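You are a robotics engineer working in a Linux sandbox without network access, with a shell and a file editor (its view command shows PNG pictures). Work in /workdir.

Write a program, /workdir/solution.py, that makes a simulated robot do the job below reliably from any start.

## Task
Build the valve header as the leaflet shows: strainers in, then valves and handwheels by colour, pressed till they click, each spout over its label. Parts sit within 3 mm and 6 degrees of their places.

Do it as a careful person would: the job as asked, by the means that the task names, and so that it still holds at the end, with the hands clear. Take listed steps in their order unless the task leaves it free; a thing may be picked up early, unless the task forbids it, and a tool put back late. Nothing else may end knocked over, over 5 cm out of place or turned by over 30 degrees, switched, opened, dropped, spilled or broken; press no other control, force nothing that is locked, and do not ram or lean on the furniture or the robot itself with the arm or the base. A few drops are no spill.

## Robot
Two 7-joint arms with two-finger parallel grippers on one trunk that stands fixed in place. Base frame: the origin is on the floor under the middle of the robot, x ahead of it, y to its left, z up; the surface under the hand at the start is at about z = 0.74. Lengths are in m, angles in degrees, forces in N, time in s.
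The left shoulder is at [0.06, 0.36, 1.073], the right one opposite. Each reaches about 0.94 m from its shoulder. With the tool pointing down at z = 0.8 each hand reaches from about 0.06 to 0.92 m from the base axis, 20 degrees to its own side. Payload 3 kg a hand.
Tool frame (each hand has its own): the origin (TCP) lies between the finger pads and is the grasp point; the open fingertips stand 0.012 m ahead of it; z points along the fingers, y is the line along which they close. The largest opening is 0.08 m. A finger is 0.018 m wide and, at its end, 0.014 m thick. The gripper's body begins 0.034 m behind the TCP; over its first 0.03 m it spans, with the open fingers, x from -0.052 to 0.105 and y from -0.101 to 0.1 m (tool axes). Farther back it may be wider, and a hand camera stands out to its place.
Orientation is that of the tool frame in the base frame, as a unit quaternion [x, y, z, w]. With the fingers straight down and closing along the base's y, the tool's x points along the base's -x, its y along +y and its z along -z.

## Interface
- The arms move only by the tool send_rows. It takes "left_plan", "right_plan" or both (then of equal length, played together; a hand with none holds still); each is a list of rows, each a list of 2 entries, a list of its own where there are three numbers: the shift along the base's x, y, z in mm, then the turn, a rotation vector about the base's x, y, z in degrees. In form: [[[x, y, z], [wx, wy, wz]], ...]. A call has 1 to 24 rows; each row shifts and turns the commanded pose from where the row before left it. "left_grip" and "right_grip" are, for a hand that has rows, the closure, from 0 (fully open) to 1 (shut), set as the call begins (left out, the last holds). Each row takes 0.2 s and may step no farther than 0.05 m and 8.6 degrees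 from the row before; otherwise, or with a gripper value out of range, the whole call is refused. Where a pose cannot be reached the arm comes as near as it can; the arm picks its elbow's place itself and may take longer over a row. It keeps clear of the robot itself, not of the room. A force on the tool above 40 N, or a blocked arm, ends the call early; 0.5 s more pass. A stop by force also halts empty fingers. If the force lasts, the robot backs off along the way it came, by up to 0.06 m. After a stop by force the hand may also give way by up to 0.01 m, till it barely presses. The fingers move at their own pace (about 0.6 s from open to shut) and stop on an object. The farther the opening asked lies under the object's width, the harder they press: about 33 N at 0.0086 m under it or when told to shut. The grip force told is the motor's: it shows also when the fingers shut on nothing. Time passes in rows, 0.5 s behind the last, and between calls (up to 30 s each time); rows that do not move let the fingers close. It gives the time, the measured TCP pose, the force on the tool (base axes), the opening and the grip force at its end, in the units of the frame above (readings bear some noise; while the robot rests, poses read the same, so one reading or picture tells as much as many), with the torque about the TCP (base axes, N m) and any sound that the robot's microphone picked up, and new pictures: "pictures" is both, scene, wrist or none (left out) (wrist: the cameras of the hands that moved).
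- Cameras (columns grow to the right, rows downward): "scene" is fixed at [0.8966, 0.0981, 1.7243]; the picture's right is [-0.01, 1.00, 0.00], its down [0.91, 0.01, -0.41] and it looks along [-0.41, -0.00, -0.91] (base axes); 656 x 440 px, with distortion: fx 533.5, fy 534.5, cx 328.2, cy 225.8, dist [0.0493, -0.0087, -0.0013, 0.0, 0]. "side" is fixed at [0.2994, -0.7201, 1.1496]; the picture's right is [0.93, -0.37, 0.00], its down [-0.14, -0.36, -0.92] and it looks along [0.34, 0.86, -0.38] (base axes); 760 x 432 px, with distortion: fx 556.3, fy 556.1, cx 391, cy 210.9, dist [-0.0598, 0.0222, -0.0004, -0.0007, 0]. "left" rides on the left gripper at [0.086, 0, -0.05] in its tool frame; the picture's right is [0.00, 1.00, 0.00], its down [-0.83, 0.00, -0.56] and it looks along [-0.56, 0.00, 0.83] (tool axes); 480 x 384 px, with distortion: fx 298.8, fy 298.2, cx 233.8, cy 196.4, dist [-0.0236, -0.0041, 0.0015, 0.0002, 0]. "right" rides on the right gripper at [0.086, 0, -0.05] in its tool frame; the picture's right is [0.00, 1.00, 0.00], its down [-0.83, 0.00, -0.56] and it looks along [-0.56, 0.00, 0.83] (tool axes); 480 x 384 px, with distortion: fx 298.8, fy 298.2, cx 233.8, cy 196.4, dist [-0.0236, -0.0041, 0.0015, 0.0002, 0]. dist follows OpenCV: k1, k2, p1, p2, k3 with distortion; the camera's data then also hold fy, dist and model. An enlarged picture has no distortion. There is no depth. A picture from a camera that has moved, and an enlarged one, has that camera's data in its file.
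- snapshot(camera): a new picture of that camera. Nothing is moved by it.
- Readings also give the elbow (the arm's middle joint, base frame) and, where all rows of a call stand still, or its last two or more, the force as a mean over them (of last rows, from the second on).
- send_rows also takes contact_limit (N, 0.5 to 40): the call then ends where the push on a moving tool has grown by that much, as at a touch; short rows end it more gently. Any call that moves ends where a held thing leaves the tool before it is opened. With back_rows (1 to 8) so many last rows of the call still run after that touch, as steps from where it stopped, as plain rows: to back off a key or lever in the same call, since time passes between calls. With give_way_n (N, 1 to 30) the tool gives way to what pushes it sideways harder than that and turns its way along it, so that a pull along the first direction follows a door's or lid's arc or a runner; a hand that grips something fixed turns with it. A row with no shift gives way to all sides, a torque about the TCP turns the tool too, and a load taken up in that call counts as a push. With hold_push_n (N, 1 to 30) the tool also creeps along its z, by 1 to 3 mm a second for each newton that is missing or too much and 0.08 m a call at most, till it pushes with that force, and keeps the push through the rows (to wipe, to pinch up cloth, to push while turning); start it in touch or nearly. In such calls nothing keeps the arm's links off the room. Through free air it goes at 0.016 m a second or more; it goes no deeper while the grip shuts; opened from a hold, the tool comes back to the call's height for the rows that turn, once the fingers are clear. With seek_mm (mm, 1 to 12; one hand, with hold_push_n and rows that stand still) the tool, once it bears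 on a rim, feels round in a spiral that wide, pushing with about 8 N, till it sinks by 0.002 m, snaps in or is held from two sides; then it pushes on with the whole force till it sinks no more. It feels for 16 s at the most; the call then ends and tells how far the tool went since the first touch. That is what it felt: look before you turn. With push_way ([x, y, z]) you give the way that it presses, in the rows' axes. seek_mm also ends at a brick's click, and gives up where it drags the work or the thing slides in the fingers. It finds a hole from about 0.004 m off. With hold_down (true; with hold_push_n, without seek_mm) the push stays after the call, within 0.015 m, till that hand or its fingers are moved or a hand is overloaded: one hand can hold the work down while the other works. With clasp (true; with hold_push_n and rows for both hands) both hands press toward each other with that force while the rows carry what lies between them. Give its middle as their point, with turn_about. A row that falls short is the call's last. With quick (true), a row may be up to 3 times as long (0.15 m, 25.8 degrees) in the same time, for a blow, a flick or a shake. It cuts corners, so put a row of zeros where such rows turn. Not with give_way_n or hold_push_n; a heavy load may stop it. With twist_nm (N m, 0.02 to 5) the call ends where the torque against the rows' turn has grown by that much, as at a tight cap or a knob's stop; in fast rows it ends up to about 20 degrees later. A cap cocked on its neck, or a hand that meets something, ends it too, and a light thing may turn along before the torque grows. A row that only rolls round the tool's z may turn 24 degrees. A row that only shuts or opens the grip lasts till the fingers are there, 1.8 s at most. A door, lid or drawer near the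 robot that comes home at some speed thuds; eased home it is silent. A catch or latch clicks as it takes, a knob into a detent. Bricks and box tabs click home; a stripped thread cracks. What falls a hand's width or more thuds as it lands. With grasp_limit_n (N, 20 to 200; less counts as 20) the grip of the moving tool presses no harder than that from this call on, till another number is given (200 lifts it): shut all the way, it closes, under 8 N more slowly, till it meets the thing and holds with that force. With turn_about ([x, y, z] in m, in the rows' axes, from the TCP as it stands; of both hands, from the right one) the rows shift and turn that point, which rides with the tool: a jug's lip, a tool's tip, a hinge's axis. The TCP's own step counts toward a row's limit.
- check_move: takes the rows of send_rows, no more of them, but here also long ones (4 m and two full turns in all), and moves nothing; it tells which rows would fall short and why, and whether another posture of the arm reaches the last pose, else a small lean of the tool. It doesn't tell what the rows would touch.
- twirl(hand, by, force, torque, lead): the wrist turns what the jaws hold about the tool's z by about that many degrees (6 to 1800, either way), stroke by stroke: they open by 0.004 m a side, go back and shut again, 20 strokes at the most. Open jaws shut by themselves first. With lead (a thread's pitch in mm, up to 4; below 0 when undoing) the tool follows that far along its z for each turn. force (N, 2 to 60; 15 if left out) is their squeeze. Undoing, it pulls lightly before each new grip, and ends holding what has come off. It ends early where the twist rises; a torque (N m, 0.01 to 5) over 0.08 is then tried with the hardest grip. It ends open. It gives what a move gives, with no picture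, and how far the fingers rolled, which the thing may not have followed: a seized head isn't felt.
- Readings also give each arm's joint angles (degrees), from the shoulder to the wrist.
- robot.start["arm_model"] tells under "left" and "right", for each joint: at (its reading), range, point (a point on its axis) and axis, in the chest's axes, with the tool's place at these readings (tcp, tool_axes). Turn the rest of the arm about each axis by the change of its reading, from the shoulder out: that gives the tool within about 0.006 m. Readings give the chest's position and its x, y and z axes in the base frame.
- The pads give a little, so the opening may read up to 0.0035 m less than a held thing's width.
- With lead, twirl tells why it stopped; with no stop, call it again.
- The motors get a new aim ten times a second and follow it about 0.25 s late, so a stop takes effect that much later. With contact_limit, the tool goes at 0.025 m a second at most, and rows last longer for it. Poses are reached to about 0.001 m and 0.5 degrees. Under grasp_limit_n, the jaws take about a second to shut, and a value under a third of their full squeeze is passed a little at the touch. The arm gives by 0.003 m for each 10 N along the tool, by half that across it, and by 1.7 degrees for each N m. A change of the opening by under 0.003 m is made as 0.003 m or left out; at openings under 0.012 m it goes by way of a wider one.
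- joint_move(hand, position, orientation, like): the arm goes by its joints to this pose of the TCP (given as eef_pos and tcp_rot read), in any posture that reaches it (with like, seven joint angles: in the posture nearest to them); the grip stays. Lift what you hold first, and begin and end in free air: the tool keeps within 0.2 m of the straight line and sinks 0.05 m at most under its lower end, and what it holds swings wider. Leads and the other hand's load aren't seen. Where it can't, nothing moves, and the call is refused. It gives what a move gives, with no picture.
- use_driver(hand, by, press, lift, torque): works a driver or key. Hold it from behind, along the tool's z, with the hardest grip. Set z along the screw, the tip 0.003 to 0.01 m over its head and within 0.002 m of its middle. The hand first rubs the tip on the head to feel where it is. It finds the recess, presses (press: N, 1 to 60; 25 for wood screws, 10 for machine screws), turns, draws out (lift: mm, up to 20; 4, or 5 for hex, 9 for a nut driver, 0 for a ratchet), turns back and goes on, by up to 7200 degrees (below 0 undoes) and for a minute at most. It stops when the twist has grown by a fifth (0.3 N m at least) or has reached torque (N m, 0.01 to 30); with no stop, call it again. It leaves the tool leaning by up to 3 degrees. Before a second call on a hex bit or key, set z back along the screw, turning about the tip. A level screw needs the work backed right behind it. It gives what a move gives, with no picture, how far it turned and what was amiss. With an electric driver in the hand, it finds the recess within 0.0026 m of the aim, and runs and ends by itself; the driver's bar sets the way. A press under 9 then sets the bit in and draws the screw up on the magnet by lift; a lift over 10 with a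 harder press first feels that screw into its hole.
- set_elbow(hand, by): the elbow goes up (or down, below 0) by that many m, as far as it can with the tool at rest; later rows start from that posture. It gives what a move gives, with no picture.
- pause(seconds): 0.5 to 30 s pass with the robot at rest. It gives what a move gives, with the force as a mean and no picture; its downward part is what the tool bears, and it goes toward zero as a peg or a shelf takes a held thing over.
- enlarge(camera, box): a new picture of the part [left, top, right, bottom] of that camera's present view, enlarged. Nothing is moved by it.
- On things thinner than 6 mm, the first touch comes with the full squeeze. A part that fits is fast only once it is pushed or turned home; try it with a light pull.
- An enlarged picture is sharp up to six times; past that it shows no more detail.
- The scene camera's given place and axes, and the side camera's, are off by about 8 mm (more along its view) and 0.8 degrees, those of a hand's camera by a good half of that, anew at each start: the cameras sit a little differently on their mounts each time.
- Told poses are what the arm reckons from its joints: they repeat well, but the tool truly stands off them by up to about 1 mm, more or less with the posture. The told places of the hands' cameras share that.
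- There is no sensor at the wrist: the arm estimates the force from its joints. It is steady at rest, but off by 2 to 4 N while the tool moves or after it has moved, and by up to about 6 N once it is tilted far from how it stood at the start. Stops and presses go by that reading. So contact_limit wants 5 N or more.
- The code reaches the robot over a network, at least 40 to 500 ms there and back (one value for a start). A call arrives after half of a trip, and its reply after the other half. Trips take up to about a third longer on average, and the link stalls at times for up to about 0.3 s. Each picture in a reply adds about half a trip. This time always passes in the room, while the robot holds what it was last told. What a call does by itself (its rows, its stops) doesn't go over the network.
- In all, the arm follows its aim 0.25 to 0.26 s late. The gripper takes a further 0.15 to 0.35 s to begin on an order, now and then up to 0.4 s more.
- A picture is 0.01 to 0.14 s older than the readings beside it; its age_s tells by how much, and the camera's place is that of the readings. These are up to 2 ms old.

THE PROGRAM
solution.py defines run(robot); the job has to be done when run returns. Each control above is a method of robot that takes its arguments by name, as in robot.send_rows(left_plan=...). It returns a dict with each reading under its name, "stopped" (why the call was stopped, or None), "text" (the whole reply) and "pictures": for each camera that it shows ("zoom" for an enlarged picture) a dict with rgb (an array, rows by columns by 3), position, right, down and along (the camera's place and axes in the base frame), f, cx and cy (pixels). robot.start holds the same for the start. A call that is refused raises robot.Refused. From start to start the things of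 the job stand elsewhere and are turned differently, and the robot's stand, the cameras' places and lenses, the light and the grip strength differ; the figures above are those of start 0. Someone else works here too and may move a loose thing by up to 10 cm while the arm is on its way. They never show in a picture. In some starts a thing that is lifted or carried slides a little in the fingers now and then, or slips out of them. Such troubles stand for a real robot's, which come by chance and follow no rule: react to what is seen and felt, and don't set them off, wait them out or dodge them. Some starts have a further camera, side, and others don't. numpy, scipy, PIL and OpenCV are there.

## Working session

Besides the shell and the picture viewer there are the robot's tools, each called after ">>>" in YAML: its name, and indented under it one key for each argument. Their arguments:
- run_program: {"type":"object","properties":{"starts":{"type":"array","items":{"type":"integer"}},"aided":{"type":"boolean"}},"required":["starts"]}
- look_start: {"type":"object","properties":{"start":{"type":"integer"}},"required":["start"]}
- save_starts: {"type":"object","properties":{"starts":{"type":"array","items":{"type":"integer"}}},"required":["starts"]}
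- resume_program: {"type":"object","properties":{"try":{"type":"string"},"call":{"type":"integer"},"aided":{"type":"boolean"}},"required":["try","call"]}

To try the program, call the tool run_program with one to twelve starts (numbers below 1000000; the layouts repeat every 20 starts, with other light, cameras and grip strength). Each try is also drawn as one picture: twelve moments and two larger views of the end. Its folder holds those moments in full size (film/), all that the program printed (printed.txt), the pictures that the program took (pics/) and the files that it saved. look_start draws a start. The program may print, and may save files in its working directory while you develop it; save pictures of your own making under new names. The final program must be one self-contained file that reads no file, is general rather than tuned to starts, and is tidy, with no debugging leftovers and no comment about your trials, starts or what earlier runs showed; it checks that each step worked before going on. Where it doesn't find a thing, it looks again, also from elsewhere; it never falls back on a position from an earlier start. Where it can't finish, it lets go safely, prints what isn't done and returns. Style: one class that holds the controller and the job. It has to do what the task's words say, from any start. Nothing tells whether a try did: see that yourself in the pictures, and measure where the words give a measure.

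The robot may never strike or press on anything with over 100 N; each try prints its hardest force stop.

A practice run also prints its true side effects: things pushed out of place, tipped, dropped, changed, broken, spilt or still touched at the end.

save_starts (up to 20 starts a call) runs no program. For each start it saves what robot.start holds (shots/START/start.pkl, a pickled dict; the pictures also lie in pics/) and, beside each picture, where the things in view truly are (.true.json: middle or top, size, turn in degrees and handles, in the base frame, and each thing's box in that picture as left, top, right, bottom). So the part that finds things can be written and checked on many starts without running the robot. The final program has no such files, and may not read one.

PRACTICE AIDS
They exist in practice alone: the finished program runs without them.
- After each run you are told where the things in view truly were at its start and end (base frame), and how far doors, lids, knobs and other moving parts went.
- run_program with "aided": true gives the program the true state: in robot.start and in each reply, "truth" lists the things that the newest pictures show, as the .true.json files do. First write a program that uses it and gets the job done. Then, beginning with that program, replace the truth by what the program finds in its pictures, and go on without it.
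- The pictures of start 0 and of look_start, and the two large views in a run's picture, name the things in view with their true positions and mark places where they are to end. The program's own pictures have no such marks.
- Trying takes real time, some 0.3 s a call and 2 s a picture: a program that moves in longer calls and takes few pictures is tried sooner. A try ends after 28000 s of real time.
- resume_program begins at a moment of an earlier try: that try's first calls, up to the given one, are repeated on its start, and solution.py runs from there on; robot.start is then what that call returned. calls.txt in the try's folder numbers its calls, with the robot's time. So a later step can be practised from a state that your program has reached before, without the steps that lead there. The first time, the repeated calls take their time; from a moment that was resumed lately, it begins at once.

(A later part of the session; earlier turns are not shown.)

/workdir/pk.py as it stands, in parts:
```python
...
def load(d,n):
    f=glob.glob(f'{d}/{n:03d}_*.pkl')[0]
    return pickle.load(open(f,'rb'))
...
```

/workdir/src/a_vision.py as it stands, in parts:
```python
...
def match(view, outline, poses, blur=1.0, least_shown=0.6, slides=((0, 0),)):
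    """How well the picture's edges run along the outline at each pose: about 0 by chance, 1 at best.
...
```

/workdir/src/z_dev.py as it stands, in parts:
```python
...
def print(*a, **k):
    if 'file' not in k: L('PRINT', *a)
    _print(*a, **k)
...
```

View /workdir/runs/041_start119/film.png

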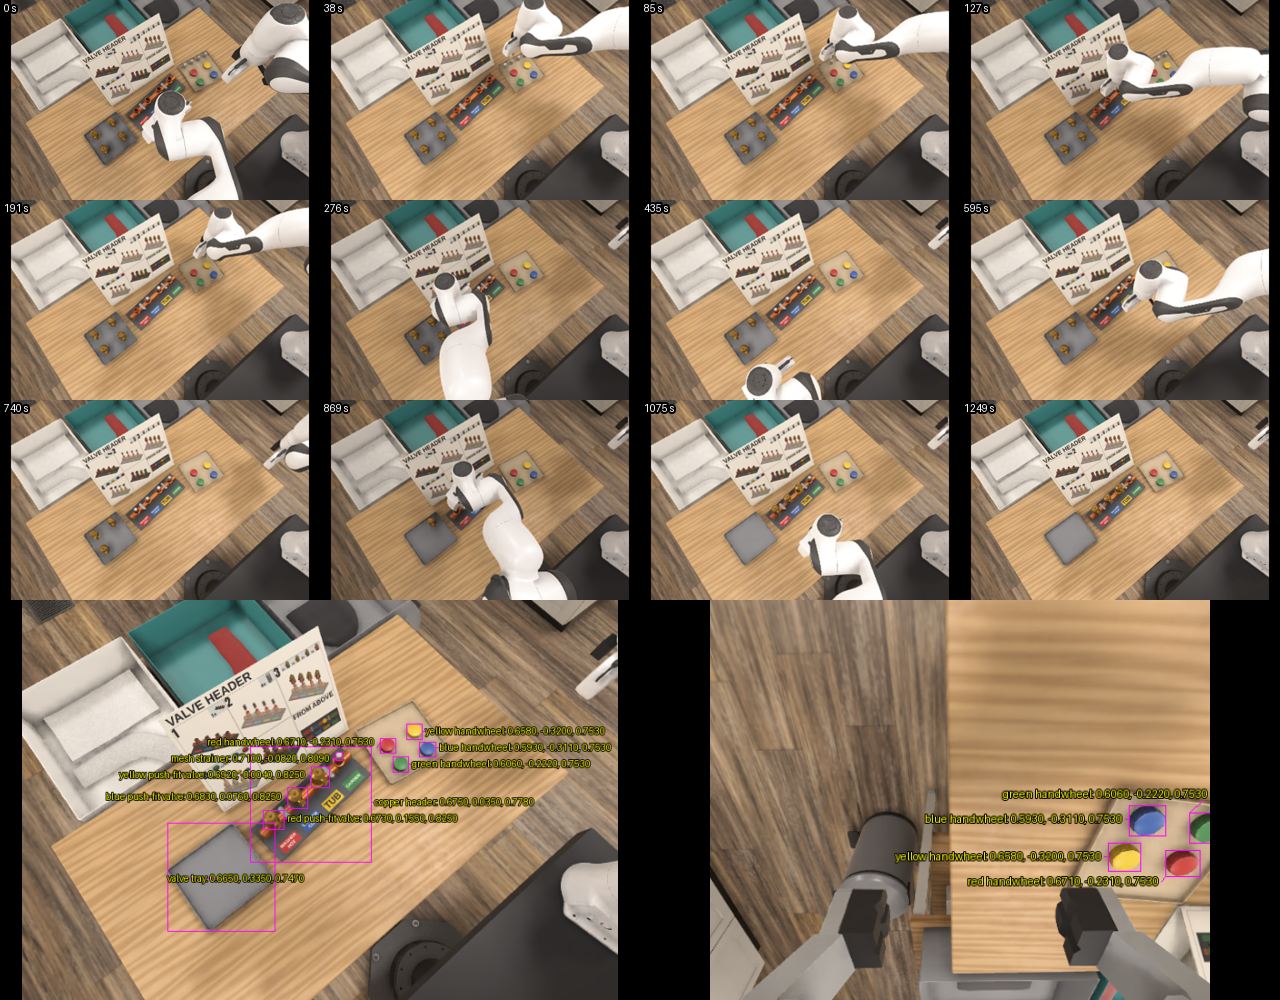

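```bash
cd /workdir && sed -n 150,330p runs/041_start119/calls.txt | tr '\n' ';'; echo; cat exp.sh; cat tmp/x4_base.py; cat rp.py
```

```text
150 247.8 s send_rows;151 248.8 s send_rows;152 252.6 s send_rows;153 256.2 s send_rows;154 256.3 s snapshot;155 256.5 s enlarge;156 260.4 s send_rows;157 260.4 s snapshot;158 260.7 s enlarge;159 262.2 s send_rows;160 263.4 s send_rows;161 264.6 s send_rows;162 265.8 s send_rows;163 267.0 s send_rows;164 268.2 s send_rows;165 269.4 s send_rows;166 270.6 s send_rows;167 271.6 s send_rows;168 272.6 s send_rows;169 273.8 s send_rows;170 275.8 s send_rows;171 275.9 s snapshot;172 276.0 s enlarge;173 279.2 s send_rows;174 279.2 s snapshot;175 282.4 s send_rows;176 282.4 s snapshot;177 283.8 s send_rows;178 286.6 s send_rows;179 286.6 s snapshot;180 287.9 s send_rows;181 293.3 s send_rows;182 295.1 s send_rows;183 296.8 s send_rows;184 300.6 s send_rows;185 303.7 s send_rows;186 305.1 s send_rows;187 306.7 s send_rows;188 306.8 s snapshot;189 310.2 s enlarge;190 310.4 s enlarge;191 310.6 s enlarge;192 310.9 s enlarge;193 311.1 s enlarge;194 311.3 s enlarge;195 314.9 s send_rows;196 315.0 s snapshot;197 315.2 s enlarge;198 316.7 s send_rows;199 322.1 s send_rows;200 323.5 s send_rows;201 323.6 s snapshot;202 323.8 s enlarge;203 325.1 s send_rows;204 330.3 s send_rows;205 331.8 s send_rows;206 336.2 s send_rows;207 341.7 s send_rows;208 347.1 s send_rows;209 348.0 s send_rows;210 348.1 s snapshot;211 348.2 s enlarge;212 350.1 s send_rows;213 355.5 s send_rows;214 358.1 s send_rows;215 361.1 s send_rows;216 362.3 s send_rows;217 364.5 s send_rows;218 369.9 s send_rows;219 370.0 s snapshot;220 370.2 s enlarge;221 370.9 s enlarge;222 374.3 s enlarge;223 374.5 s enlarge;224 375.9 s send_rows;225 381.3 s send_rows;226 382.7 s send_rows;227 382.8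 s snapshot;228 382.9 s enlarge;229 385.3 s send_rows;230 390.7 s send_rows;231 392.0 s send_rows;232 393.7 s send_rows;233 398.3 s send_rows;234 403.8 s send_rows;235 405.0 s send_rows;236 410.5 s send_rows;237 411.7 s send_rows;238 411.8 s snapshot;239 411.9 s enlarge;240 416.1 s send_rows;241 417.8 s send_rows;242 421.2 s send_rows;243 426.3 s joint_move;244 429.7 s send_rows;245 429.7 s snapshot;246 430.4 s enlarge;247 432.1 s enlarge;248 432.4 s enlarge;249 432.6 s enlarge;250 432.8 s enlarge;251 433.1 s enlarge;252 434.6 s send_rows;253 434.7 s snapshot;254 437.4 s enlarge;255 437.6 s enlarge;256 437.9 s enlarge;257 438.1 s enlarge;258 438.4 s enlarge;259 440.9 s send_rows;260 441.0 s snapshot;261 441.6 s enlarge;262 442.8 s enlarge;263 443.1 s enlarge;264 443.3 s enlarge;265 443.6 s enlarge;266 443.8 s enlarge;267 447.3 s send_rows;268 447.4 s snapshot;269 450.0 s enlarge;270 450.2 s enlarge;271 450.4 s enlarge;272 450.7 s enlarge;273 450.9 s enlarge;274 453.9 s send_rows;275 453.9 s snapshot;276 457.7 s enlarge;277 457.9 s enlarge;278 458.1 s enlarge;279 458.4 s enlarge;280 458.8 s enlarge;281 461.1 s send_rows;282 461.2 s snapshot;283 465.0 s enlarge;284 465.2 s enlarge;285 465.4 s enlarge;286 465.7 s enlarge;287 466.0 s enlarge;288 469.7 s send_rows;289 469.8 s snapshot;290 474.1 s enlarge;291 474.3 s enlarge;292 474.6 s enlarge;293 474.8 s enlarge;294 475.1 s enlarge;295 480.3 s send_rows;296 480.4 s snapshot;297 482.1 s enlarge;298 482.4 s enlarge;299 482.7 s enlarge;300 483.0 s enlarge;301 483.2 s enlarge;302 488.8 s send_rows;303 489.8 s send_rows;304 489.9 s snapshot;305 491.0 s enlarge;306 491.3 s enlarge;307 491.5 s enlarge;308 491.7 s enlarge;309 497.3 s send_rows;310 498.5 s send_rows;311 498.6 s snapshot;312 499.3 s enlarge;313 499.5 s enlarge;314 501.9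 s enlarge;315 502.1 s enlarge;316 502.4 s enlarge;317 502.7 s enlarge;318 502.9 s enlarge;319 506.9 s send_rows;320 507.0 s snapshot;321 507.7 s enlarge;322 512.0 s enlarge;323 512.2 s enlarge;324 512.5 s enlarge;325 512.7 s enlarge;326 513.0 s enlarge;327 517.0 s send_rows;328 517.0 s snapshot;329 517.7 s enlarge;330 517.9 s enlarge;
#!/bin/bash
cd /workdir; cat src/a_vision.py src/b_job.py src/z_dev.py $1 > solution.py; python3 -m py_compile solution.py && echo built

def run(robot):
    t0 = _time.process_time()
    j = HeaderJob(_Robot(robot)); R = j.robot
    _pk.dump({h.name: h.mount for h in j.hands}, open('mounts.pkl', 'wb'))
    rng = np.random.default_rng(int(abs(j.hands[0].tool[0, 3]) * 100) + SEED)
    send, pick = j.send, j.pick
    S = SimpleNamespace(left=None, port=None, count=0, fresh=set())
    def pick2(hand, part, colour, room):
        S.left = None
        key = (part.kind, len(j.mounted))
        if key not in S.fresh and rng.random() < CHANCE.get(part.kind, 0):
            S.left = rng.uniform(*RANGE)
            S.port = int(rng.integers(1, 8)) if rng.random() < PORT else None
        S.fresh.add(key)
        return pick(hand, part, colour, room)
    def send2(hand, poses, opening=None, **o):
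        over = hand.held and S.left is not None and S.port is not None and any(apart(hand.tool, j.port(k)) < 8 for k in range(4))
        if over: S.port -= 1
        if hand.held and S.left is not None and (S.port == 0 or S.port is None and len(poses) > 4 and not o.get('contact_limit')):
            if S.port == 0: S.left = -1
            d = np.cumsum([np.linalg.norm(b[:3, 3] - a[:3, 3]) for a, b in zip([hand.aim] + poses, poses)])
            if d[-1] > S.left:
                k = max(int(np.argmax(d > S.left)) - 1, 0); S.left = None
                held, hand.held = hand.held, None
                if k: send(hand, poses[:k])
                send(hand, poses[k:k + 3], opening=held.opening)
                send(hand, [hand.aim], opening=0)
                hand.held = held
                L('DROP', held.kind, held.colour, _pt(hand.tool))
                R.pause(seconds=2)
                for t in R.snapshot(camera='scene').get('truth') or []:
                    if any(w in t['name'] for w in ('strainer', 'push-fit', ' handwheel')) and (t['tilt'] > 4 or (held.colour or 'mesh') in t['name'] and {'strainer': 'strainer', 'valve': 'push-fit', 'wheel': 'handwheel'}[held.kind] in t['name']):
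                        L('   LIES', t['name'], _f(np.array(t['centre']) * 1000, 0), 'tilt', t['tilt'], 'yaw', t['yaw'])
                return send(hand, [hand.aim])
            S.left -= d[-1]
        return send(hand, poses, opening, **o)
    j.send, j.pick = send2, pick2
    for kind in SKIP:
        PARTS_SKIP.append(kind)
    try: j.run()
    except Exception: L(_tb.format_exc()); raise
    print(f'calls {_N[0]} time {_T[0]:.0f} cpu {_time.process_time() - t0:.0f}')
PARTS_SKIP = []
_inst2 = HeaderJob.install
HeaderJob.install = lambda j, kind, port, room: None if kind in PARTS_SKIP else _inst2(j, kind, port, room)
import sys,re,glob,json,os
sys.path.insert(0,'/workdir')
exec(open('/workdir/src/a_vision.py').read()+open('/workdir/src/b_job.py').read())
from mont import mont
np.set_printoptions(suppress=True,linewidth=160,precision=2)
def rundir(r): return glob.glob(f"/workdir/runs/{int(str(r).split(chr(95))[0]):03d}_start{str(r).split(chr(95))[1] if chr(95) in str(r) else chr(42)}")[0]
def corr(r):
    m=[list(map(float,l.split('MOUNT ')[1].split()[:6])) for l in open(rundir(r)+'/log.txt') if ' MOUNT ' in l]
    return {h:frame(x[:3],x[3:]) for h,x in zip(('left','right'),m)}
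MOUNT=frame((86,0,-50.7))
MOUNT[:3,:3]=np.array([[0,1,0],[-np.cos(np.radians(34.2)),0,-np.sin(np.radians(34.2))],[-np.sin(np.radians(34.2)),0,np.cos(np.radians(34.2))]]).T
def files(r): return sorted((f for f in glob.glob(f'{rundir(r)}/pics/*.png') if not os.path.basename(f).startswith('000')),key=lambda f:int(os.path.basename(f).split('_')[0]))
def view(r,n):
    F=files(r); f=F[n]; p=json.load(open(f[:-4]+'.json')); p['rgb']=cv2.imread(f)[:,:,::-1]
    k=n
    while F[k].split('_')[-1][:-4] not in('left','right'): k-=1
    hand=F[k].split('_')[-1][:-4]
    t=told_pose(p); v=make_view(p,t@corr(r).get(hand,np.eye(4)),p['f']/298.8 if 'dist' not in p else 1.0); v.tool=t@inverse(__import__('pickle').load(open(rundir(r)+'/mounts.pkl','rb'))[hand] if os.path.exists(rundir(r)+'/mounts.pkl') else MOUNT); v.rgb=p['rgb']; v.hand=hand
    return v
def overlay(view,items,k=1):
    im=cv2.resize(np.ascontiguousarray(view.rgb[:,:,::-1]).astype(np.uint8),None,fx=k,fy=k,interpolation=cv2.INTER_CUBIC)
    for outline,pose,*txt in items:
        if callable(outline): out,px,_=drawn(view,outline,pose[None]); px=px[0][out[0,:,6]>0]
        else: px=project(view,placed(pose,outline))
        for u in px: cv2.circle(im,tuple((((u+.5)*k-.5)*16).astype(int).tolist()),12,(255,0,255),-1,cv2.LINE_AA,4)
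        if txt and len(px): cv2.putText(im,txt[0],tuple((px.max(0)*k).astype(int).tolist()),0,0.4,(255,255,0),1)
    return im
if __name__=='__main__':
    r=sys.argv[1]; F=files(r); ims=[]
    for n in eval(sys.argv[2]):
        im=cv2.imread(F[n]); cv2.putText(im,f'p{n}',(4,18),0,0.6,(255,0,255),2); ims.append(im)
    mont(ims,'tmp/a.jpg',int(sys.argv[3]) if len(sys.argv)>3 else 3,int(sys.argv[4]) if len(sys.argv)>4 else None)
```

```bash
cd /workdir && cp solution.py tmp/final_v2.py && cat > solution.py <<'EOF'
import numpy as np
from scipy.spatial.transform import Rotation
def run(robot):
    s = robot.start
    print(s.get('text', '')[:1500])
    for cam in ('scene', 'left'):
        r = robot.snapshot(camera=cam)
        for t in r.get('truth') or []:
            if 'green push' in t['name']: print(cam, t)
    for k in range(3):
        r = robot.pause(seconds=1)
        print(r['text'][:900])
        r = robot.snapshot(camera='scene')
        for t in r.get('truth') or []:
            if 'green push' in t['name']: print(t)
EOF
```

```text
(no output)
```

>>> resume_program:
  try: "041_start119"
  call: 237
  aided: true

```text
start 119: the program ran to its end; ended at 417 s after 8 calls; force stops 0; side effects: green valve is still touched; picture: runs/042_start119/film.png
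truly, at the start (base frame, m): copper header middle [0.675, 0.035, 0.778], turned -83.0 degrees; mesh strainer middle [0.732, -0.216, 0.764], turned -98.0 degrees; mesh strainer middle [0.725, -0.262, 0.764], turned -98.0 degrees; mesh strainer middle [0.719, -0.307, 0.764], turned -98.0 degrees; mesh strainer middle [0.712, -0.353, 0.764], turned -98.0 degrees; red push-fit valve middle [0.712, 0.285, 0.781], turned -90.0 degrees; red handwheel middle [0.671, -0.231, 0.753], turned -98.0 degrees; blue push-fit valve middle [0.622, 0.385, 0.781], turned -90.0 degrees; blue handwheel middle [0.593, -0.311, 0.753], turned -98.0 degrees; yellow push-fit valve middle [0.712, 0.385, 0.781], turned -90.0 degrees; yellow handwheel middle [0.658, -0.32, 0.753], turned -98.0 degrees; green push-fit valve middle [0.622, 0.285, 0.781], turned -90.0 degrees; green handwheel middle [0.606, -0.222, 0.753], turned -98.0 degrees; valve tray middle [0.665, 0.335, 0.747], turned -90.0 degrees; handwheel tray middle [0.657, -0.275, 0.747], turned -98.0 degrees; header leaflet middle [0.886, 0.023, 0.873], turned -92.0 degrees
truly, at the end (base frame, m): copper header middle [0.675, 0.035, 0.778], turned -83.0 degrees; mesh strainer middle [0.71, -0.082, 0.809], turned -95.0 degrees; mesh strainer middle [0.7, -0.003, 0.809], turned -93.0 degrees; mesh strainer middle [0.691, 0.077, 0.809], turned -93.0 degrees; mesh strainer middle [0.682, 0.157, 0.809], turned -98.0 degrees; red push-fit valve middle [0.712, 0.285, 0.781], turned -90.0 degrees; red handwheel middle [0.671, -0.231, 0.753], turned -98.0 degrees; blue push-fit valve middle [0.622, 0.385, 0.781], turned -90.0 degrees; blue handwheel middle [0.593, -0.311, 0.753], turned -98.0 degrees; yellow push-fit valve middle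 [0.712, 0.385, 0.781], turned -90.0 degrees; yellow handwheel middle [0.658, -0.32, 0.753], turned -98.0 degrees; green push-fit valve middle [0.433, 0.15, 0.916], turned -143.0 degrees; green handwheel middle [0.606, -0.222, 0.753], turned -98.0 degrees; valve tray middle [0.665, 0.335, 0.747], turned -90.0 degrees
82, 1.0202]
right_tcp_rot: [-0.002, 1.0, 0.003, 0.001]
right_contact_force: [1.7, -0.1, -0.6]
right_mean force: [1.62, -0.16, -0.55]
right_moment: [-0.05, 0.4, 0.05]
right_grip_width: 0.032
right_finger_force: 0.0
right_joint angles: [-3.9, -20.1, -24.1, 146.3, -9.6, 52.7, -21.1]
right_elbow: [0.0201, -0.3911, 1.396]
chest position: [-0.0001, -0.0002, 1.0729]
chest axes: [[1.0, 0.0, 0.0], [0.0, 1.0, 0.0], [0.0, 0.0, 1.0]]
{'name': 'green push-fit valve', 'centre': [0.433, 0.15, 0.916], 'size': [0.037, 0.052, 0.072], 'yaw': -143.0, 'tilt': 8, 'foot_top_z': [0.876, 0.955]}
time: 415.2
left_eef_pos: [0.4355, 0.1392, 0.8996]
left_tcp_rot: [0.792, 0.409, 0.405, -0.205]
left_contact_force: [0.4, 0.0, -3.7]
left_mean force: [0.37, -0.04, -3.65]
left_moment: [0.52, 0.09, 0.17]
left_grip_width: 0.0366
left_finger_force: 30.8
left_joint angles: [-92.1, -11.6, 139.8, 141.6, -55.2, 59.3, -35.6]
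left_elbow: [0.1179, 0.237, 1.3701]
right_eef_pos: [0.4298, -0.5582, 1.0202]
right_tcp_rot: [-0.002, 1.0, 0.003, 0.001]
right_contact_force: [1.5, -0.2, -0.6]
right_mean force: [1.6, -0.18, -0.56]
right_moment: [-0.04, 0.39, 0.05]
right_grip_width: 0.032
right_finger_force: 0.0
right_joint angles: [-3.9, -20.1, -24.1, 146.3, -9.6, 52.7, -21.1]
right_elbow: [0.0201, -0.3911, 1.396]
chest position: [-0.0001, -0.0002, 1.0729]
chest axes: [[1.0, 0.0, 0.0], [0.0, 1.0, 0.0], [0.0, 0.0, 1.0]]
{'name': 'green push-fit valve', 'centre': [0.433, 0.15, 0.916], 'size': [0.037, 0.052, 0.072], 'yaw': -143.0, 'tilt': 8, 'foot_top_z': [0.876, 0.955]}
time: 417.0
left_eef_pos: [0.4355, 0.1393, 0.8996]
left_tcp_rot: [0.792, 0.409, 0.405, -0.205]
left_contact_force: [0.4, 0.0, -3.7]
left_mean force: [0.37, -0.03, -3.66]
left_moment: [0.52, 0.09, 0.17]
left_grip_width: 0.0366
left_finger_force: 30.9
left_joint angles: [-92.1, -11.6, 139.8, 141.6, -55.2, 59.3, -35.6]
left_elbow: [0.1179, 0.237, 1.3701]
right_eef_pos: [0.4298, -0.5583, 1.0202]
right_tcp_rot: [-0.002, 1.0, 0.003, 0.001]
right_contact_force: [1.6, -0.2, -0.6]
right_mean force: [1.6, -0.18, -0.57]
right_moment: [-0.04, 0.39, 0.05]
right_grip_width: 0.032
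right_finger_force: 0.2
right_joint angles: [-3.9, -20.1, -24.1, 146.3, -9.6, 52.7, -21.1]
right_elbow: [0.0201, -0.3911, 1.396]
chest position: [-0.0001, -0.0002, 1.0729]
chest axes: [[1.0, 0.0, 0.0], [0.0, 1.0, 0.0], [0.0, 0.0, 1.0]]
{'name': 'green push-fit valve', 'centre': [0.433, 0.15, 0.916], 'size': [0.037, 0.052, 0.072], 'yaw': -143.0, 'tilt': 8, 'foot_top_z': [0.876, 0.955]}
```

>>> resume_program:
  try: "041_start119"
  call: 240
  aided: true

```text
start 119: the program ran to its end; ended at 423 s after 8 calls; force stops 0; side effects: green valve is still touched; picture: runs/043_start119/film.png
truly, at the start (base frame, m): copper header middle [0.675, 0.035, 0.778], turned -83.0 degrees; mesh strainer middle [0.732, -0.216, 0.764], turned -98.0 degrees; mesh strainer middle [0.725, -0.262, 0.764], turned -98.0 degrees; mesh strainer middle [0.719, -0.307, 0.764], turned -98.0 degrees; mesh strainer middle [0.712, -0.353, 0.764], turned -98.0 degrees; red push-fit valve middle [0.712, 0.285, 0.781], turned -90.0 degrees; red handwheel middle [0.671, -0.231, 0.753], turned -98.0 degrees; blue push-fit valve middle [0.622, 0.385, 0.781], turned -90.0 degrees; blue handwheel middle [0.593, -0.311, 0.753], turned -98.0 degrees; yellow push-fit valve middle [0.712, 0.385, 0.781], turned -90.0 degrees; yellow handwheel middle [0.658, -0.32, 0.753], turned -98.0 degrees; green push-fit valve middle [0.622, 0.285, 0.781], turned -90.0 degrees; green handwheel middle [0.606, -0.222, 0.753], turned -98.0 degrees; valve tray middle [0.665, 0.335, 0.747], turned -90.0 degrees; handwheel tray middle [0.657, -0.275, 0.747], turned -98.0 degrees; header leaflet middle [0.886, 0.023, 0.873], turned -92.0 degrees
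truly, at the end (base frame, m): copper header middle [0.675, 0.035, 0.778], turned -83.0 degrees; mesh strainer middle [0.71, -0.082, 0.809], turned -95.0 degrees; mesh strainer middle [0.7, -0.003, 0.809], turned -93.0 degrees; mesh strainer middle [0.691, 0.077, 0.809], turned -93.0 degrees; mesh strainer middle [0.682, 0.157, 0.809], turned -98.0 degrees; red push-fit valve middle [0.712, 0.285, 0.781], turned -90.0 degrees; red handwheel middle [0.671, -0.231, 0.753], turned -98.0 degrees; blue push-fit valve middle [0.622, 0.385, 0.781], turned -90.0 degrees; blue handwheel middle [0.593, -0.311, 0.753], turned -98.0 degrees; yellow push-fit valve middle [0.712, 0.385, 0.781], turned -90.0 degrees; yellow handwheel middle [0.658, -0.32, 0.753], turned -98.0 degrees; green push-fit valve middle [0.412, 0.525, 1.017], turned -43.0 degrees; green handwheel middle [0.606, -0.222, 0.753], turned -98.0 degrees; valve tray middle [0.665, 0.335, 0.747], turned -90.0 degrees
0.5583, 1.0202]
right_tcp_rot: [-0.002, 1.0, 0.003, 0.001]
right_contact_force: [0.0, -1.5, 1.4]
right_mean force: [0.04, -1.55, 1.3]
right_moment: [0.14, 0.16, -0.16]
right_grip_width: 0.032
right_finger_force: 0.0
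right_joint angles: [-3.9, -20.1, -24.1, 146.3, -9.6, 52.7, -21.1]
right_elbow: [0.0201, -0.3911, 1.396]
chest position: [-0.0001, -0.0002, 1.0729]
chest axes: [[1.0, 0.0, 0.0], [0.0, 1.0, 0.0], [0.0, 0.0, 1.0]]
{'name': 'green push-fit valve', 'centre': [0.412, 0.525, 1.017], 'size': [0.037, 0.052, 0.072], 'yaw': -43.0, 'tilt': 60, 'foot_top_z': [0.976, 1.058]}
time: 421.3
left_eef_pos: [0.4305, 0.5312, 1.013]
left_tcp_rot: [0.064, 0.997, 0.035, -0.017]
left_contact_force: [-1.1, 0.4, -0.9]
left_mean force: [-1.07, 0.37, -0.88]
left_moment: [0.03, -0.09, 0.07]
left_grip_width: 0.0366
left_finger_force: 31.3
left_joint angles: [-135.4, 45.1, 116.8, 145.5, -47.7, 68.9, 5.2]
left_elbow: [-0.0291, 0.551, 1.3221]
right_eef_pos: [0.4298, -0.5583, 1.0202]
right_tcp_rot: [-0.002, 1.0, 0.003, 0.001]
right_contact_force: [0.1, -1.6, 1.4]
right_mean force: [0.06, -1.53, 1.29]
right_moment: [0.14, 0.16, -0.17]
right_grip_width: 0.032
right_finger_force: 0.0
right_joint angles: [-3.9, -20.1, -24.1, 146.3, -9.6, 52.7, -21.1]
right_elbow: [0.0201, -0.3911, 1.396]
chest position: [-0.0001, -0.0002, 1.0729]
chest axes: [[1.0, 0.0, 0.0], [0.0, 1.0, 0.0], [0.0, 0.0, 1.0]]
{'name': 'green push-fit valve', 'centre': [0.412, 0.525, 1.017], 'size': [0.037, 0.052, 0.072], 'yaw': -43.0, 'tilt': 60, 'foot_top_z': [0.976, 1.058]}
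time: 423.0
left_eef_pos: [0.4305, 0.5312, 1.013]
left_tcp_rot: [0.064, 0.997, 0.035, -0.017]
left_contact_force: [-1.1, 0.4, -0.9]
left_mean force: [-1.07, 0.37, -0.9]
left_moment: [0.03, -0.1, 0.06]
left_grip_width: 0.0366
left_finger_force: 31.2
left_joint angles: [-135.4, 45.1, 116.8, 145.5, -47.7, 68.9, 5.2]
left_elbow: [-0.0291, 0.551, 1.3221]
right_eef_pos: [0.4298, -0.5583, 1.0202]
right_tcp_rot: [-0.002, 1.0, 0.003, 0.001]
right_contact_force: [0.2, -1.6, 1.3]
right_mean force: [0.12, -1.51, 1.3]
right_moment: [0.14, 0.18, -0.17]
right_grip_width: 0.032
right_finger_force: 0.0
right_joint angles: [-3.9, -20.1, -24.1, 146.3, -9.6, 52.7, -21.1]
right_elbow: [0.0201, -0.3911, 1.396]
chest position: [-0.0001, -0.0002, 1.0729]
chest axes: [[1.0, 0.0, 0.0], [0.0, 1.0, 0.0], [0.0, 0.0, 1.0]]
{'name': 'green push-fit valve', 'centre': [0.412, 0.525, 1.017], 'size': [0.037, 0.052, 0.072], 'yaw': -43.0, 'tilt': 60, 'foot_top_z': [0.976, 1.058]}
```

```bash
cd /workdir && head -30 runs/043_start119/printed.txt | cut -c1-400; echo ------; head -24 runs/042_start119/printed.txt | cut -c1-400; ls runs/043_start119/pics; cat runs/043_start119/calls.txt | tail -14
```

```text
time: 417.7
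left_eef_pos: [0.4305, 0.5314, 1.0125]
left_tcp_rot: [0.063, 0.997, 0.034, -0.017]
left_contact_force: [-1.2, 0.4, -0.8]
left_moment: [0.01, -0.09, 0.16]
left_grip_width: 0.0366
left_finger_force: 31.1
left_joint angles: [-135.4, 45.1, 116.7, 145.5, -47.7, 68.8, 5.2]
left_elbow: [-0.0291, 0.551, 1.3221]
right_eef_pos: [0.4299, -0.5582, 1.0203]
right_tcp_rot: [-0.002, 1.0, 0.003, 0.001]
right_contact_force: [0.1, -1.5, 1.3]
right_moment: [0.13, 0.15, -0.16]
right_grip_width: 0.032
right_finger_force: 0.0
right_joint angles: [-3.9, -20.1, -24.1, 146.3, -9.6, 52.7, -21.1]
right_elbow: [0.0201, -0.3911, 1.396]
left joints allow a turn about the tool's z of: [230.0, -130.0]
chest position: [-0.0001, -0.0001, 1.0729]
chest axes: [[1.0, 0.0001, 0.0], [-0.0001, 1.0, -0.0001], [0.0, 0.0001, 1.0]]
scene {'name': 'green push-fit valve', 'centre': [0.412, 0.525, 1.016], 'size': [0.037, 0.052, 0.072], 'yaw': -43.0, 'tilt': 60, 'foot_top_z': [0.975, 1.057]}
left {'name': 'green push-fit valve', 'centre': [0.412, 0.525, 1.016], 'size': [0.037, 0.052, 0.072], 'yaw': -43.0, 'tilt': 60, 'foot_top_z': [0.975, 1.057]}
time: 419.6
left_eef_pos: [0.4305, 0.5312, 1.013]
left_tcp_rot: [0.064, 0.997, 0.035, -0.017]
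left_contact_force: [-1.1, 0.4, -0.9]
left_mean force: [-1.07, 0.39, -0.89]
left_moment: [0.03, -0.1, 0.06]
left_grip_width: 0.0366
left_finger_force: 30.4
------
time: 411.6
left_eef_pos: [0.4355, 0.1393, 0.8996]
left_tcp_rot: [0.792, 0.409, 0.405, -0.205]
left_contact_force: [0.3, 0.0, -3.7]
left_moment: [0.53, 0.09, 0.17]
left_grip_width: 0.0366
left_finger_force: 31.1
left_joint angles: [-92.1, -11.6, 139.8, 141.6, -55.2, 59.3, -35.6]
left_elbow: [0.1179, 0.237, 1.3701]
right_eef_pos: [0.4298, -0.5582, 1.0202]
right_tcp_rot: [-0.002, 1.0, 0.003, 0.001]
right_contact_force: [1.7, -0.1, -0.6]
right_moment: [-0.05, 0.4, 0.04]
right_grip_width: 0.032
right_finger_force: 0.0
right_joint angles: [-3.9, -20.1, -24.1, 146.3, -9.6, 52.7, -21.1]
right_elbow: [0.0201, -0.3911, 1.396]
left joints allow a turn about the tool's z of: [170.0, -220.0]
chest position: [-0.0001, -0.0002, 1.0729]
chest axes: [[1.0, 0.0, 0.0], [0.0, 1.0, 0.0], [0.0, 0.0, 1.0]]
scene {'name': 'green push-fit valve', 'centre': [0.433, 0.15, 0.916], 'size': [0.037, 0.052, 0.072], 'yaw': -143.0, 'tilt': 8, 'foot_top_z': [0.876, 0.955]}
left {'name': 'green push-fit valve', 'centre': [0.433, 0.15, 0.916], 'size': [0.037, 0.052, 0.072], 'yaw': -143.0, 'tilt': 8, 'foot_top_z': [0.876, 0.955]}
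time: 413.4
left_eef_pos: [0.4355, 0.1392, 0.8996]
281_scene.json
281_scene.png
282_left.json
282_left.png
284_scene.json
284_scene.png
286_scene.json
286_scene.png
288_scene.json
288_scene.png
235 405.0 s send_rows
236 410.5 s send_rows
237 411.6 s send_rows
238 411.6 s snapshot
239 411.8 s enlarge
240 417.7 s send_rows
241 417.8 s snapshot
242 417.9 s snapshot
243 419.6 s pause
244 419.7 s snapshot
245 421.3 s pause
246 421.4 s snapshot
247 423.0 s pause
248 423.1 s snapshot
```

```bash
cd /workdir && cp tmp/final_v2.py solution.py && ls runs/*/log.txt | wc -l && cat > tmp/t18.py <<'EOF'
import glob,re,numpy as np
for f in sorted(glob.glob('/workdir/runs/03[3-9]_*/log.txt')+glob.glob('/workdir/runs/040_*/log.txt')):
    first={}; mx={'l':np.zeros(7),'r':np.zeros(7)}; nj=0; pd=0; short=0; heldj=0; held=False; last=''
    for l in open(f):
        m=re.match(r'\[\d+ p-?\d+\]       ([lr]) .* Q (.*)',l)
        if m:
            q=np.array(m[2].split(),float); first.setdefault(m[1],q); mx[m[1]]=np.maximum(mx[m[1]],abs(q-first[m[1]])); last=l
        if 'JOINT' in l:
            nj+=1
        pd+='put_down' in l; short+='did not get' in l
    if first: print(f.split('/')[3], 'l',mx['l'][[0,2]].astype(int),'r',mx['r'][[0,2]].astype(int),'joint',nj,'putdown',pd,'short',short)
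EOF
python3 tmp/t18.py; python3 - <<'EOF'
import pickle,glob
s=pickle.load(open(sorted(glob.glob('/workdir/shots/*/start.pkl'))[0],'rb'))
print([ (j['range']) for j in s['arm_model']['left']['joints']] if 'joints' in s['arm_model']['left'] else s['arm_model']['left'])
EOF
```

```text
110
034_start100 l [58 27] r [48 36] joint 0 putdown 1 short 0
034_start101 l [47 26] r [50 34] joint 0 putdown 1 short 0
034_start102 l [63 28] r [58 34] joint 0 putdown 2 short 0
034_start103 l [53 26] r [48 32] joint 0 putdown 1 short 0
035_start101 l [44 38] r [59 66] joint 1 putdown 4 short 1
035_start12 l [66 27] r [60 40] joint 0 putdown 3 short 0
035_start17 l [93 71] r [89 59] joint 0 putdown 9 short 0
035_start5 l [109 134] r [72 34] joint 2 putdown 4 short 0
036_start14 l [63 27] r [47 37] joint 0 putdown 1 short 0
036_start5 l [58 40] r [60 41] joint 0 putdown 4 short 0
037_start5 l [29 13] r [0 0] joint 2 putdown 0 short 0
039_start108 l [167 127] r [60 78] joint 1 putdown 9 short 0
039_start13 l [58 27] r [53 27] joint 0 putdown 6 short 0
039_start2 l [72 93] r [55 33] joint 1 putdown 5 short 0
040_start16 l [169 116] r [66 30] joint 2 putdown 13 short 0
040_start19 l [105 104] r [57 63] joint 1 putdown 7 short 0
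040_start2 l [ 78 100] r [57 33] joint 1 putdown 5 short 0
040_start7 l [78 67] r [74 37] joint 0 putdown 6 short 0
{'at': [6.98, -3.03, 7.44, 131.24, 0.44, 51.81, 14.1], 'range': [[-164.0, 164.0], [-99.0, 99.0], [-164.0, 164.0], [6.0, 174.0], [-164.0, 164.0], [-33.0, 179.0], [-209.0, 119.0]], 'point': [[0.06, 0.36, 0.0], [0.06, 0.36, 0.0], [0.0434, 0.362, 0.3156], [0.1232, 0.3415, 0.3199], [0.4651, 0.2549, 0.147], [0.4651, 0.2549, 0.147], [0.5503, 0.2335, 0.04]], 'axis': [[0.0, 0.0, -1.0], [0.1215, 0.9926, 0.0], [0.0525, -0.0064, -0.9986], [0.2488, 0.9685, 0.0068], [-0.7618, 0.1914, 0.6189], [0.2443, 0.9697, 0.0009], [0.0006, -0.0011, 1.0]], 'slides': [False, False, False, False, False, False, False], 'tcp': [0.5503, 0.2336, -0.06], 'tool_axes': [[-1.0, 0.0007, 0.0006], [0.0007, 1.0, 0.0011], [-0.0006, 0.0011, -1.0]]}
```

```bash
cd /workdir && for r in 040_start16 039_start108 040_start19 040_start2; do echo == $r; grep -n -B12 -A7 JOINT runs/$r/log.txt | grep -v "  header\|zoomfit\|  stem\|HOME" | cut -d']' -f2- | cut -c1-135 | head -42; done
```

```text
== 040_start16
   HELD valve 0.71 was -26.9 0.0 -37.8 r 37.0 26.1 104.7 now -26.4 -0.2 -40.1 r 40.9 28.9 104.1
   DOWN 474.1 37.8 790.1 yaw -133 pitch -36 part tilt 7
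       l 4 473.8 37.7 869.8 yaw -132.8 pitch -36.0 F 0.4 -2.8 -1.6 w 35.1   Q -34 43 64 128 -5 42 -104
       l 24 473.9 37.8 809.8 yaw -132.8 pitch -36.0 F 0.2 -2.9 0.7 w 35.1   Q -28 49 56 126 -8 37 -104
       l 10 474.1 37.8 796.3 yaw -132.8 pitch -36.0 F 0.4 -2.4 0.4 w 35.1   Q -27 50 54 125 -9 36 -105
       l 12 475.1 37.7 787.0 yaw -132.8 pitch -36.1 F 0.3 -3.3 1.7 w 35.1  stopped in row 10 (left hand): the force on the tool changed
       l 1 474.2 37.8 787.2 yaw -132.8 pitch -36.1 F 0.9 -2.5 1.9 w 56.9   Q -26 51 53 125 -10 35 -105
       l 9 497.7 64.1 835.9 yaw -132.8 pitch -36.0 F 0.7 -2.4 1.3 w 56.9   Q -33 47 58 124 -8 43 -106
 pick right valve green 0.76 473.6 36.0 739.9 r 0.0 0.0 -22.7 green 0
   WAY right cost 1.4 room 7.6 yaw -22.0 pitch 0.0 hold 45.0 end False open 56 aside 0 high False
       l 24 435.7 514.2 1006.2 yaw -11.8 pitch -2.1 F 0.4 -2.7 -0.1 w 56.9   Q -146 35 123 148 -29 56 -12
       l 6 429.5 558.3 1019.8 yaw 0.1 pitch -0.2 F 0.5 -4.2 1.9 w 56.9   Q -148 34 122 145 -33 60 -2
 JOINT left -7 -20 -21 146 -9 52 -21 429.7 557.7 1019.9
       r 24 466.8 -55.9 887.2 yaw -18.8 pitch 0.1 F -1.7 2.0 -0.3 w 56.2   Q 36 10 1 136 -0 34 56
       r 11 473.5 36.4 854.7 yaw -22.1 pitch 0.1 F -2.5 -1.0 -0.1 w 56.2   Q 44 23 -0 123 1 34 65
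   confirm 0 valve None 0.71 473.5 37.3 775.2 tilt 0 head 38 -> same ERR -0.8 0.7 -0.5 yaw 36 tilt 0 green 
   AGAIN valve green 0.71 473.5 37.3 775.2 tilt 0 head 38
   WAY right cost 1.6 room 7.6 yaw 38.0 pitch 0.0 hold 45.0 end False open 56 aside 0 high False
       r 18 473.6 37.0 854.6 yaw 37.9 pitch -0.0 F -0.1 0.8 2.7 w 56.2   Q 34 23 10 122 -7 35 10
       r 13 473.7 37.4 830.0 yaw 37.9 pitch -0.0 F -1.5 2.1 1.1 w 56.2   Q 34 26 9 122 -8 32 11
--
       r 1 474.7 37.9 753.5 yaw 1.0 pitch 0.1 F -1.3 -0.1 1.4 w 49.1   Q 39 37 5 119 -7 24 48
       r 8 474.2 37.3 813.1 yaw 1.0 pitch 0.1 F -1.6 1.2 -0.6 w 49.1   Q 38 29 6 122 -6 30 47
 pick left wheel blue 0.80 474.7 37.7 739.9 r 0.0 0.0 -0.6 blue 0
   WAY left cost 1.4 room 4.8 yaw 0.0 pitch 0.0 hold 14.5 end False open 49 aside 0 high False
       r 24 430.2 -544.0 1016.8 yaw -0.1 pitch -0.1 F -0.1 0.2 1.1 w 49.1   Q 3 -22 -29 148 -13 52 -16
       r 3 429.7 -557.7 1020.3 yaw -0.1 pitch -0.2 F -0.7 -0.4 0.8 w 49.1   Q 2 -21 -30 146 -13 53 -18
       l 24 471.5 66.6 906.8 yaw 0.3 pitch -0.1 F 0.4 -3.2 0.7 w 48.9   Q -78 -19 114 135 28 40 16
       l 9 474.0 37.4 854.4 yaw 0.2 pitch -0.1 F 0.4 -2.6 0.6 w 48.9   Q -88 -29 128 130 39 37 11
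   confirm 0 wheel blue 0.89 474.8 38.6 748.5 tilt 0 head -1 -> same ERR -0.2 0.6 0.0 yaw 1 tilt 0 blue h
   AGAIN wheel blue 0.89 474.8 38.6 748.5 tilt 0 head -1
   WAY left cost 1.4 room 4.8 yaw 0.0 pitch 0.0 hold 14.5 end False open 49 aside 0 high False
       l 23 429.6 557.8 1019.9 yaw 0.2 pitch -0.2 F 2.8 -3.7 1.1 w 48.9   Q -56 -21 27 146 12 53 -37
 JOINT left -6 -20 -21 146 -9 52 -21 430.2 558.1 1019.6
       l 24 472.2 67.7 908.7 yaw -0.0 pitch 0.2 F 1.8 -1.7 0.2 w 48.9   Q 20 8 15 136 -3 37 38
       l 9 474.0 38.4 855.4 yaw 0.0 pitch 0.1 F 1.4 -3.6 -0.2 w 48.9   Q 23 17 14 133 -8 31 43
       l 24 474.6 38.8 794.7 yaw 0.0 pitch 0.1 F 0.9 -3.1 -1.1 w 48.9   Q 25 26 11 131 -12 24 46
       l 12 474.7 39.2 776.3 yaw 0.0 pitch 0.1 F 1.6 -3.0 1.0 w 48.9   Q 26 29 10 131 -12 22 47
   confirm 0 wheel blue 0.85 474.8 38.5 748.7 tilt 0 head -1 -> same ERR -0.2 0.5 0.2 yaw 1 tilt 0 blue h
   AGAIN wheel blue 0.85 474.8 38.5 748.7 tilt 0 head -1
       l 3 474.7 39.2 776.3 yaw 0.0 pitch 0.1 F 2.0 -3.1 0.9 w 48.9   Q 26 29 10 131 -12 22 47
== 039_start108
       l 24 418.3 132.0 838.6 yaw -128.0 pitch -28.1 F 0.6 -0.3 -0.4 w 0.0  stopped in row 11 (left hand): the held thing left the tool
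       l 1 418.3 131.8 838.6 yaw -128.2 pitch -27.9 F 0.7 -0.4 -0.5 w 55.7   Q -46 28 66 148 2 30 -111
 PRINT valve 4: the valve slipped out of the left hand
 search valve red 3
       l 24 391.6 131.4 914.1 yaw -42.7 pitch -0.1 F 1.1 1.0 -0.1 w 55.7   Q -105 11 138 155 -14 34 2
       l 9 378.4 132.1 923.9 yaw -0.2 pitch -0.0 F 0.9 0.4 -0.1 w 55.7   Q -106 15 139 156 -17 36 47
   confirm 1 valve red 0.61 374.9 74.9 757.6 tilt 89 head 40 -> valve red 0.78 374.7 74.7 757.5 tilt 90 head 40 ERR -2.6 1.0 0.2 yaw 22
   WAY left cost 3.1 room 5.3 yaw -140.0 pitch -28 hold 19 end False open 56 aside 0 high False
   WAY right cost 14.6 room 6.3 yaw 38.0 pitch 0 hold 19 end False open 56 aside 0 high False
 pick left valve red 0.78 347.2 51.9 757.7 r 63.1 94.4 108.3 red 0
   WAY left cost 3.1 room 5.3 yaw -140.0 pitch -28 hold 19 end False open 56 aside 0 high False
       l 17 429.6 558.4 1019.9 yaw -0.2 pitch -0.0 F 0.3 -0.4 0.1 w 55.7   Q -141 42 117 144 -41 65 3
 JOINT left 2 -21 -29 146 -13 53 -18 429.5 558.1 1020.1
       l 24 365.8 90.8 900.9 yaw -132.4 pitch -0.0 F 0.0 2.0 1.7 w 55.7   Q 56 -6 -15 154 -3 32 -89
       l 9 362.1 63.5 854.3 yaw -140.1 pitch 0.0 F -1.2 1.0 2.2 w 55.7   Q 58 5 -13 152 2 24 -97
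   confirm 1 valve red 0.60 374.8 74.2 757.0 tilt 91 head 40 -> valve red 0.73 374.9 74.2 757.2 tilt 91 head 40 ERR -2.3 0.4 -0.0 yaw 2
   AGAIN valve red 0.73 374.9 74.2 757.2 tilt 91 head 40
   WAY left cost 3.1 room 5.4 yaw -140.0 pitch -28 hold 19 end False open 56 aside 0 high False
       l 3 362.0 63.5 854.5 yaw -140.1 pitch 0.3 F -1.1 0.9 1.9 w 55.7   Q 58 5 -13 152 2 23 -97
       l 24 362.5 63.4 796.2 yaw -140.1 pitch 0.3 F -0.1 0.7 0.6 w 55.7   Q 57 16 -10 151 11 14 -104
== 040_start19
       r 1 434.1 139.2 754.6 yaw 16.1 pitch -2.1 F 2.4 -0.4 1.7 w 49.0   Q 44 42 9 109 -16 28 48
       r 8 431.8 137.7 814.5 yaw 16.1 pitch -2.1 F 2.7 -0.5 -1.7 w 49.0   Q 42 34 11 112 -14 33 47
 pick left wheel red 0.79 435.2 139.6 740.2 r 0.0 0.0 1.7 red 0
   WAY left cost 1.3 room 4.8 yaw 2.0 pitch 0.0 hold 14.5 end False open 49 aside 0 high False
       r 24 429.3 -485.8 1007.7 yaw 1.8 pitch -0.0 F 1.6 0.4 -1.4 w 49.0   Q 1 -24 -20 152 -10 51 -13
       r 6 429.7 -558.4 1020.5 yaw 0.1 pitch -0.2 F 1.6 0.6 -0.9 w 49.0   Q -1 -21 -27 146 -12 52 -19
       l 24 435.0 139.5 893.4 yaw 2.1 pitch 0.0 F 0.9 -1.8 -0.9 w 48.6   Q -58 -12 91 149 23 33 16
       l 4 435.3 139.0 855.0 yaw 2.1 pitch 0.0 F 0.3 -0.4 0.5 w 48.6   Q -80 -16 116 148 32 28 10
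   confirm 0 wheel red 0.79 433.5 138.9 748.2 tilt 0 head 2 -> same ERR -0.5 -0.1 -0.3 yaw 0 tilt 0 red ha
   AGAIN wheel red 0.79 433.5 138.9 748.2 tilt 0 head 2
   WAY left cost 1.3 room 4.8 yaw 2.0 pitch 0.0 hold 14.5 end False open 49 aside 0 high False
       l 20 429.8 558.4 1019.8 yaw -0.2 pitch 0.1 F 0.4 -1.7 -0.7 w 48.6   Q -54 -20 25 146 11 53 -37
 JOINT left -6 -20 -21 146 -9 52 -21 430.4 558.0 1020.4
       l 24 432.7 138.6 893.9 yaw 1.9 pitch 0.3 F 0.3 0.0 -0.3 w 48.6   Q 17 -0 14 150 1 31 32
       l 4 433.0 138.8 854.9 yaw 1.9 pitch 0.3 F 1.2 0.2 0.3 w 48.6   Q 17 6 13 150 -3 24 34
       l 24 433.3 138.7 796.0 yaw 1.9 pitch 0.5 F 0.7 -0.2 0.2 w 48.6   Q 19 17 10 149 -9 15 39
       l 13 433.2 139.2 775.7 yaw 1.9 pitch 0.3 F -0.9 -0.3 -0.7 w 48.6   Q 21 20 8 148 -11 12 40
   confirm 0 wheel red 0.79 433.7 138.7 748.5 tilt 0 head 2 -> same ERR -0.3 -0.3 -0.0 yaw 0 tilt 0 red ha
   AGAIN wheel red 0.79 433.7 138.7 748.5 tilt 0 head 2
       l 3 433.2 139.2 775.7 yaw 1.9 pitch 0.3 F -0.9 -0.2 -0.8 w 48.6   Q 21 20 8 148 -11 12 40
== 040_start2
       l 8 420.9 67.0 812.7 yaw -118.2 pitch -28.0 F -1.4 0.2 -1.1 w 71.2   Q -34 39 58 144 -16 18 -84
       l 24 420.8 66.3 770.8 yaw -118.2 pitch -28.0 F -1.0 0.1 -3.3 w 71.2   Q -27 43 50 142 -18 14 -84
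       l 10 421.0 66.5 761.0 yaw -118.2 pitch -28.0 F -1.3 -0.2 -1.9 w 71.2   Q -26 44 48 141 -19 13 -84
       l 1 420.9 66.5 760.6 yaw -118.2 pitch -28.0 F -1.1 0.0 -2.2 w 35.4   Q -25 44 48 141 -19 13 -84
       l 23 420.4 66.5 928.4 yaw -118.1 pitch -27.9 F -0.9 1.4 -3.9 w 35.4   Q -60 33 88 146 -10 34 -82
 put_down left
   DOWN 421.1 67.6 787.5 yaw -134 pitch 54 part tilt 9
       l 18 421.2 67.7 928.8 yaw -134.2 pitch 54.1 F -1.0 0.1 -3.6 w 35.4   Q -58 -21 112 138 -43 54 -48
   HELD valve 0.92 was 38.6 0.0 -23.1 r 72.9 -29.9 -118.5 now 39.2 0.5 -23.0 r 71.9 -29.2 -117.9
   DOWN 421.1 67.6 787.7 yaw -134 pitch 54 part tilt 9
       l 24 430.1 530.9 1014.9 yaw -7.0 pitch 1.6 F -0.2 1.1 -1.7 w 35.4   Q -39 -21 15 149 2 51 -33
       l 5 430.6 557.7 1019.7 yaw -0.1 pitch 0.0 F -0.9 0.1 -1.4 w 35.4   Q -43 -19 15 146 6 52 -33
 JOINT left -13 -19 -15 147 -6 52 -23 430.0 557.7 1020.0
       l 24 421.3 95.4 932.7 yaw -127.0 pitch 52.3 F -1.9 0.1 -2.6 w 35.4   Q 19 7 35 138 -60 70 -32
       l 10 421.1 68.0 867.1 yaw -133.9 pitch 54.2 F 0.3 0.2 -2.9 w 35.4   Q 23 21 33 134 -70 72 -27
       l 24 421.2 68.3 807.1 yaw -133.9 pitch 54.2 F -1.3 0.8 -4.2 w 35.4   Q 25 30 30 131 -76 73 -21
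       l 10 421.7 67.7 793.9 yaw -134.0 pitch 54.1 F -1.5 -0.2 -4.3 w 35.4   Q 26 32 29 130 -77 73 -20
       l 12 421.1 67.5 788.4 yaw -134.0 pitch 54.1 F 0.3 2.2 -3.2 w 35.4  stopped in row 7 (left hand): the force on the tool changed  
       l 1 421.1 67.5 788.5 yaw -134.0 pitch 54.1 F 0.5 2.4 -2.3 w 71.4   Q 26 33 29 130 -77 73 -19
       l 9 386.9 33.2 823.5 yaw -133.9 pitch 54.2 F -0.7 -0.3 -2.6 w 71.4   Q 29 30 33 129 -70 76 -21
```

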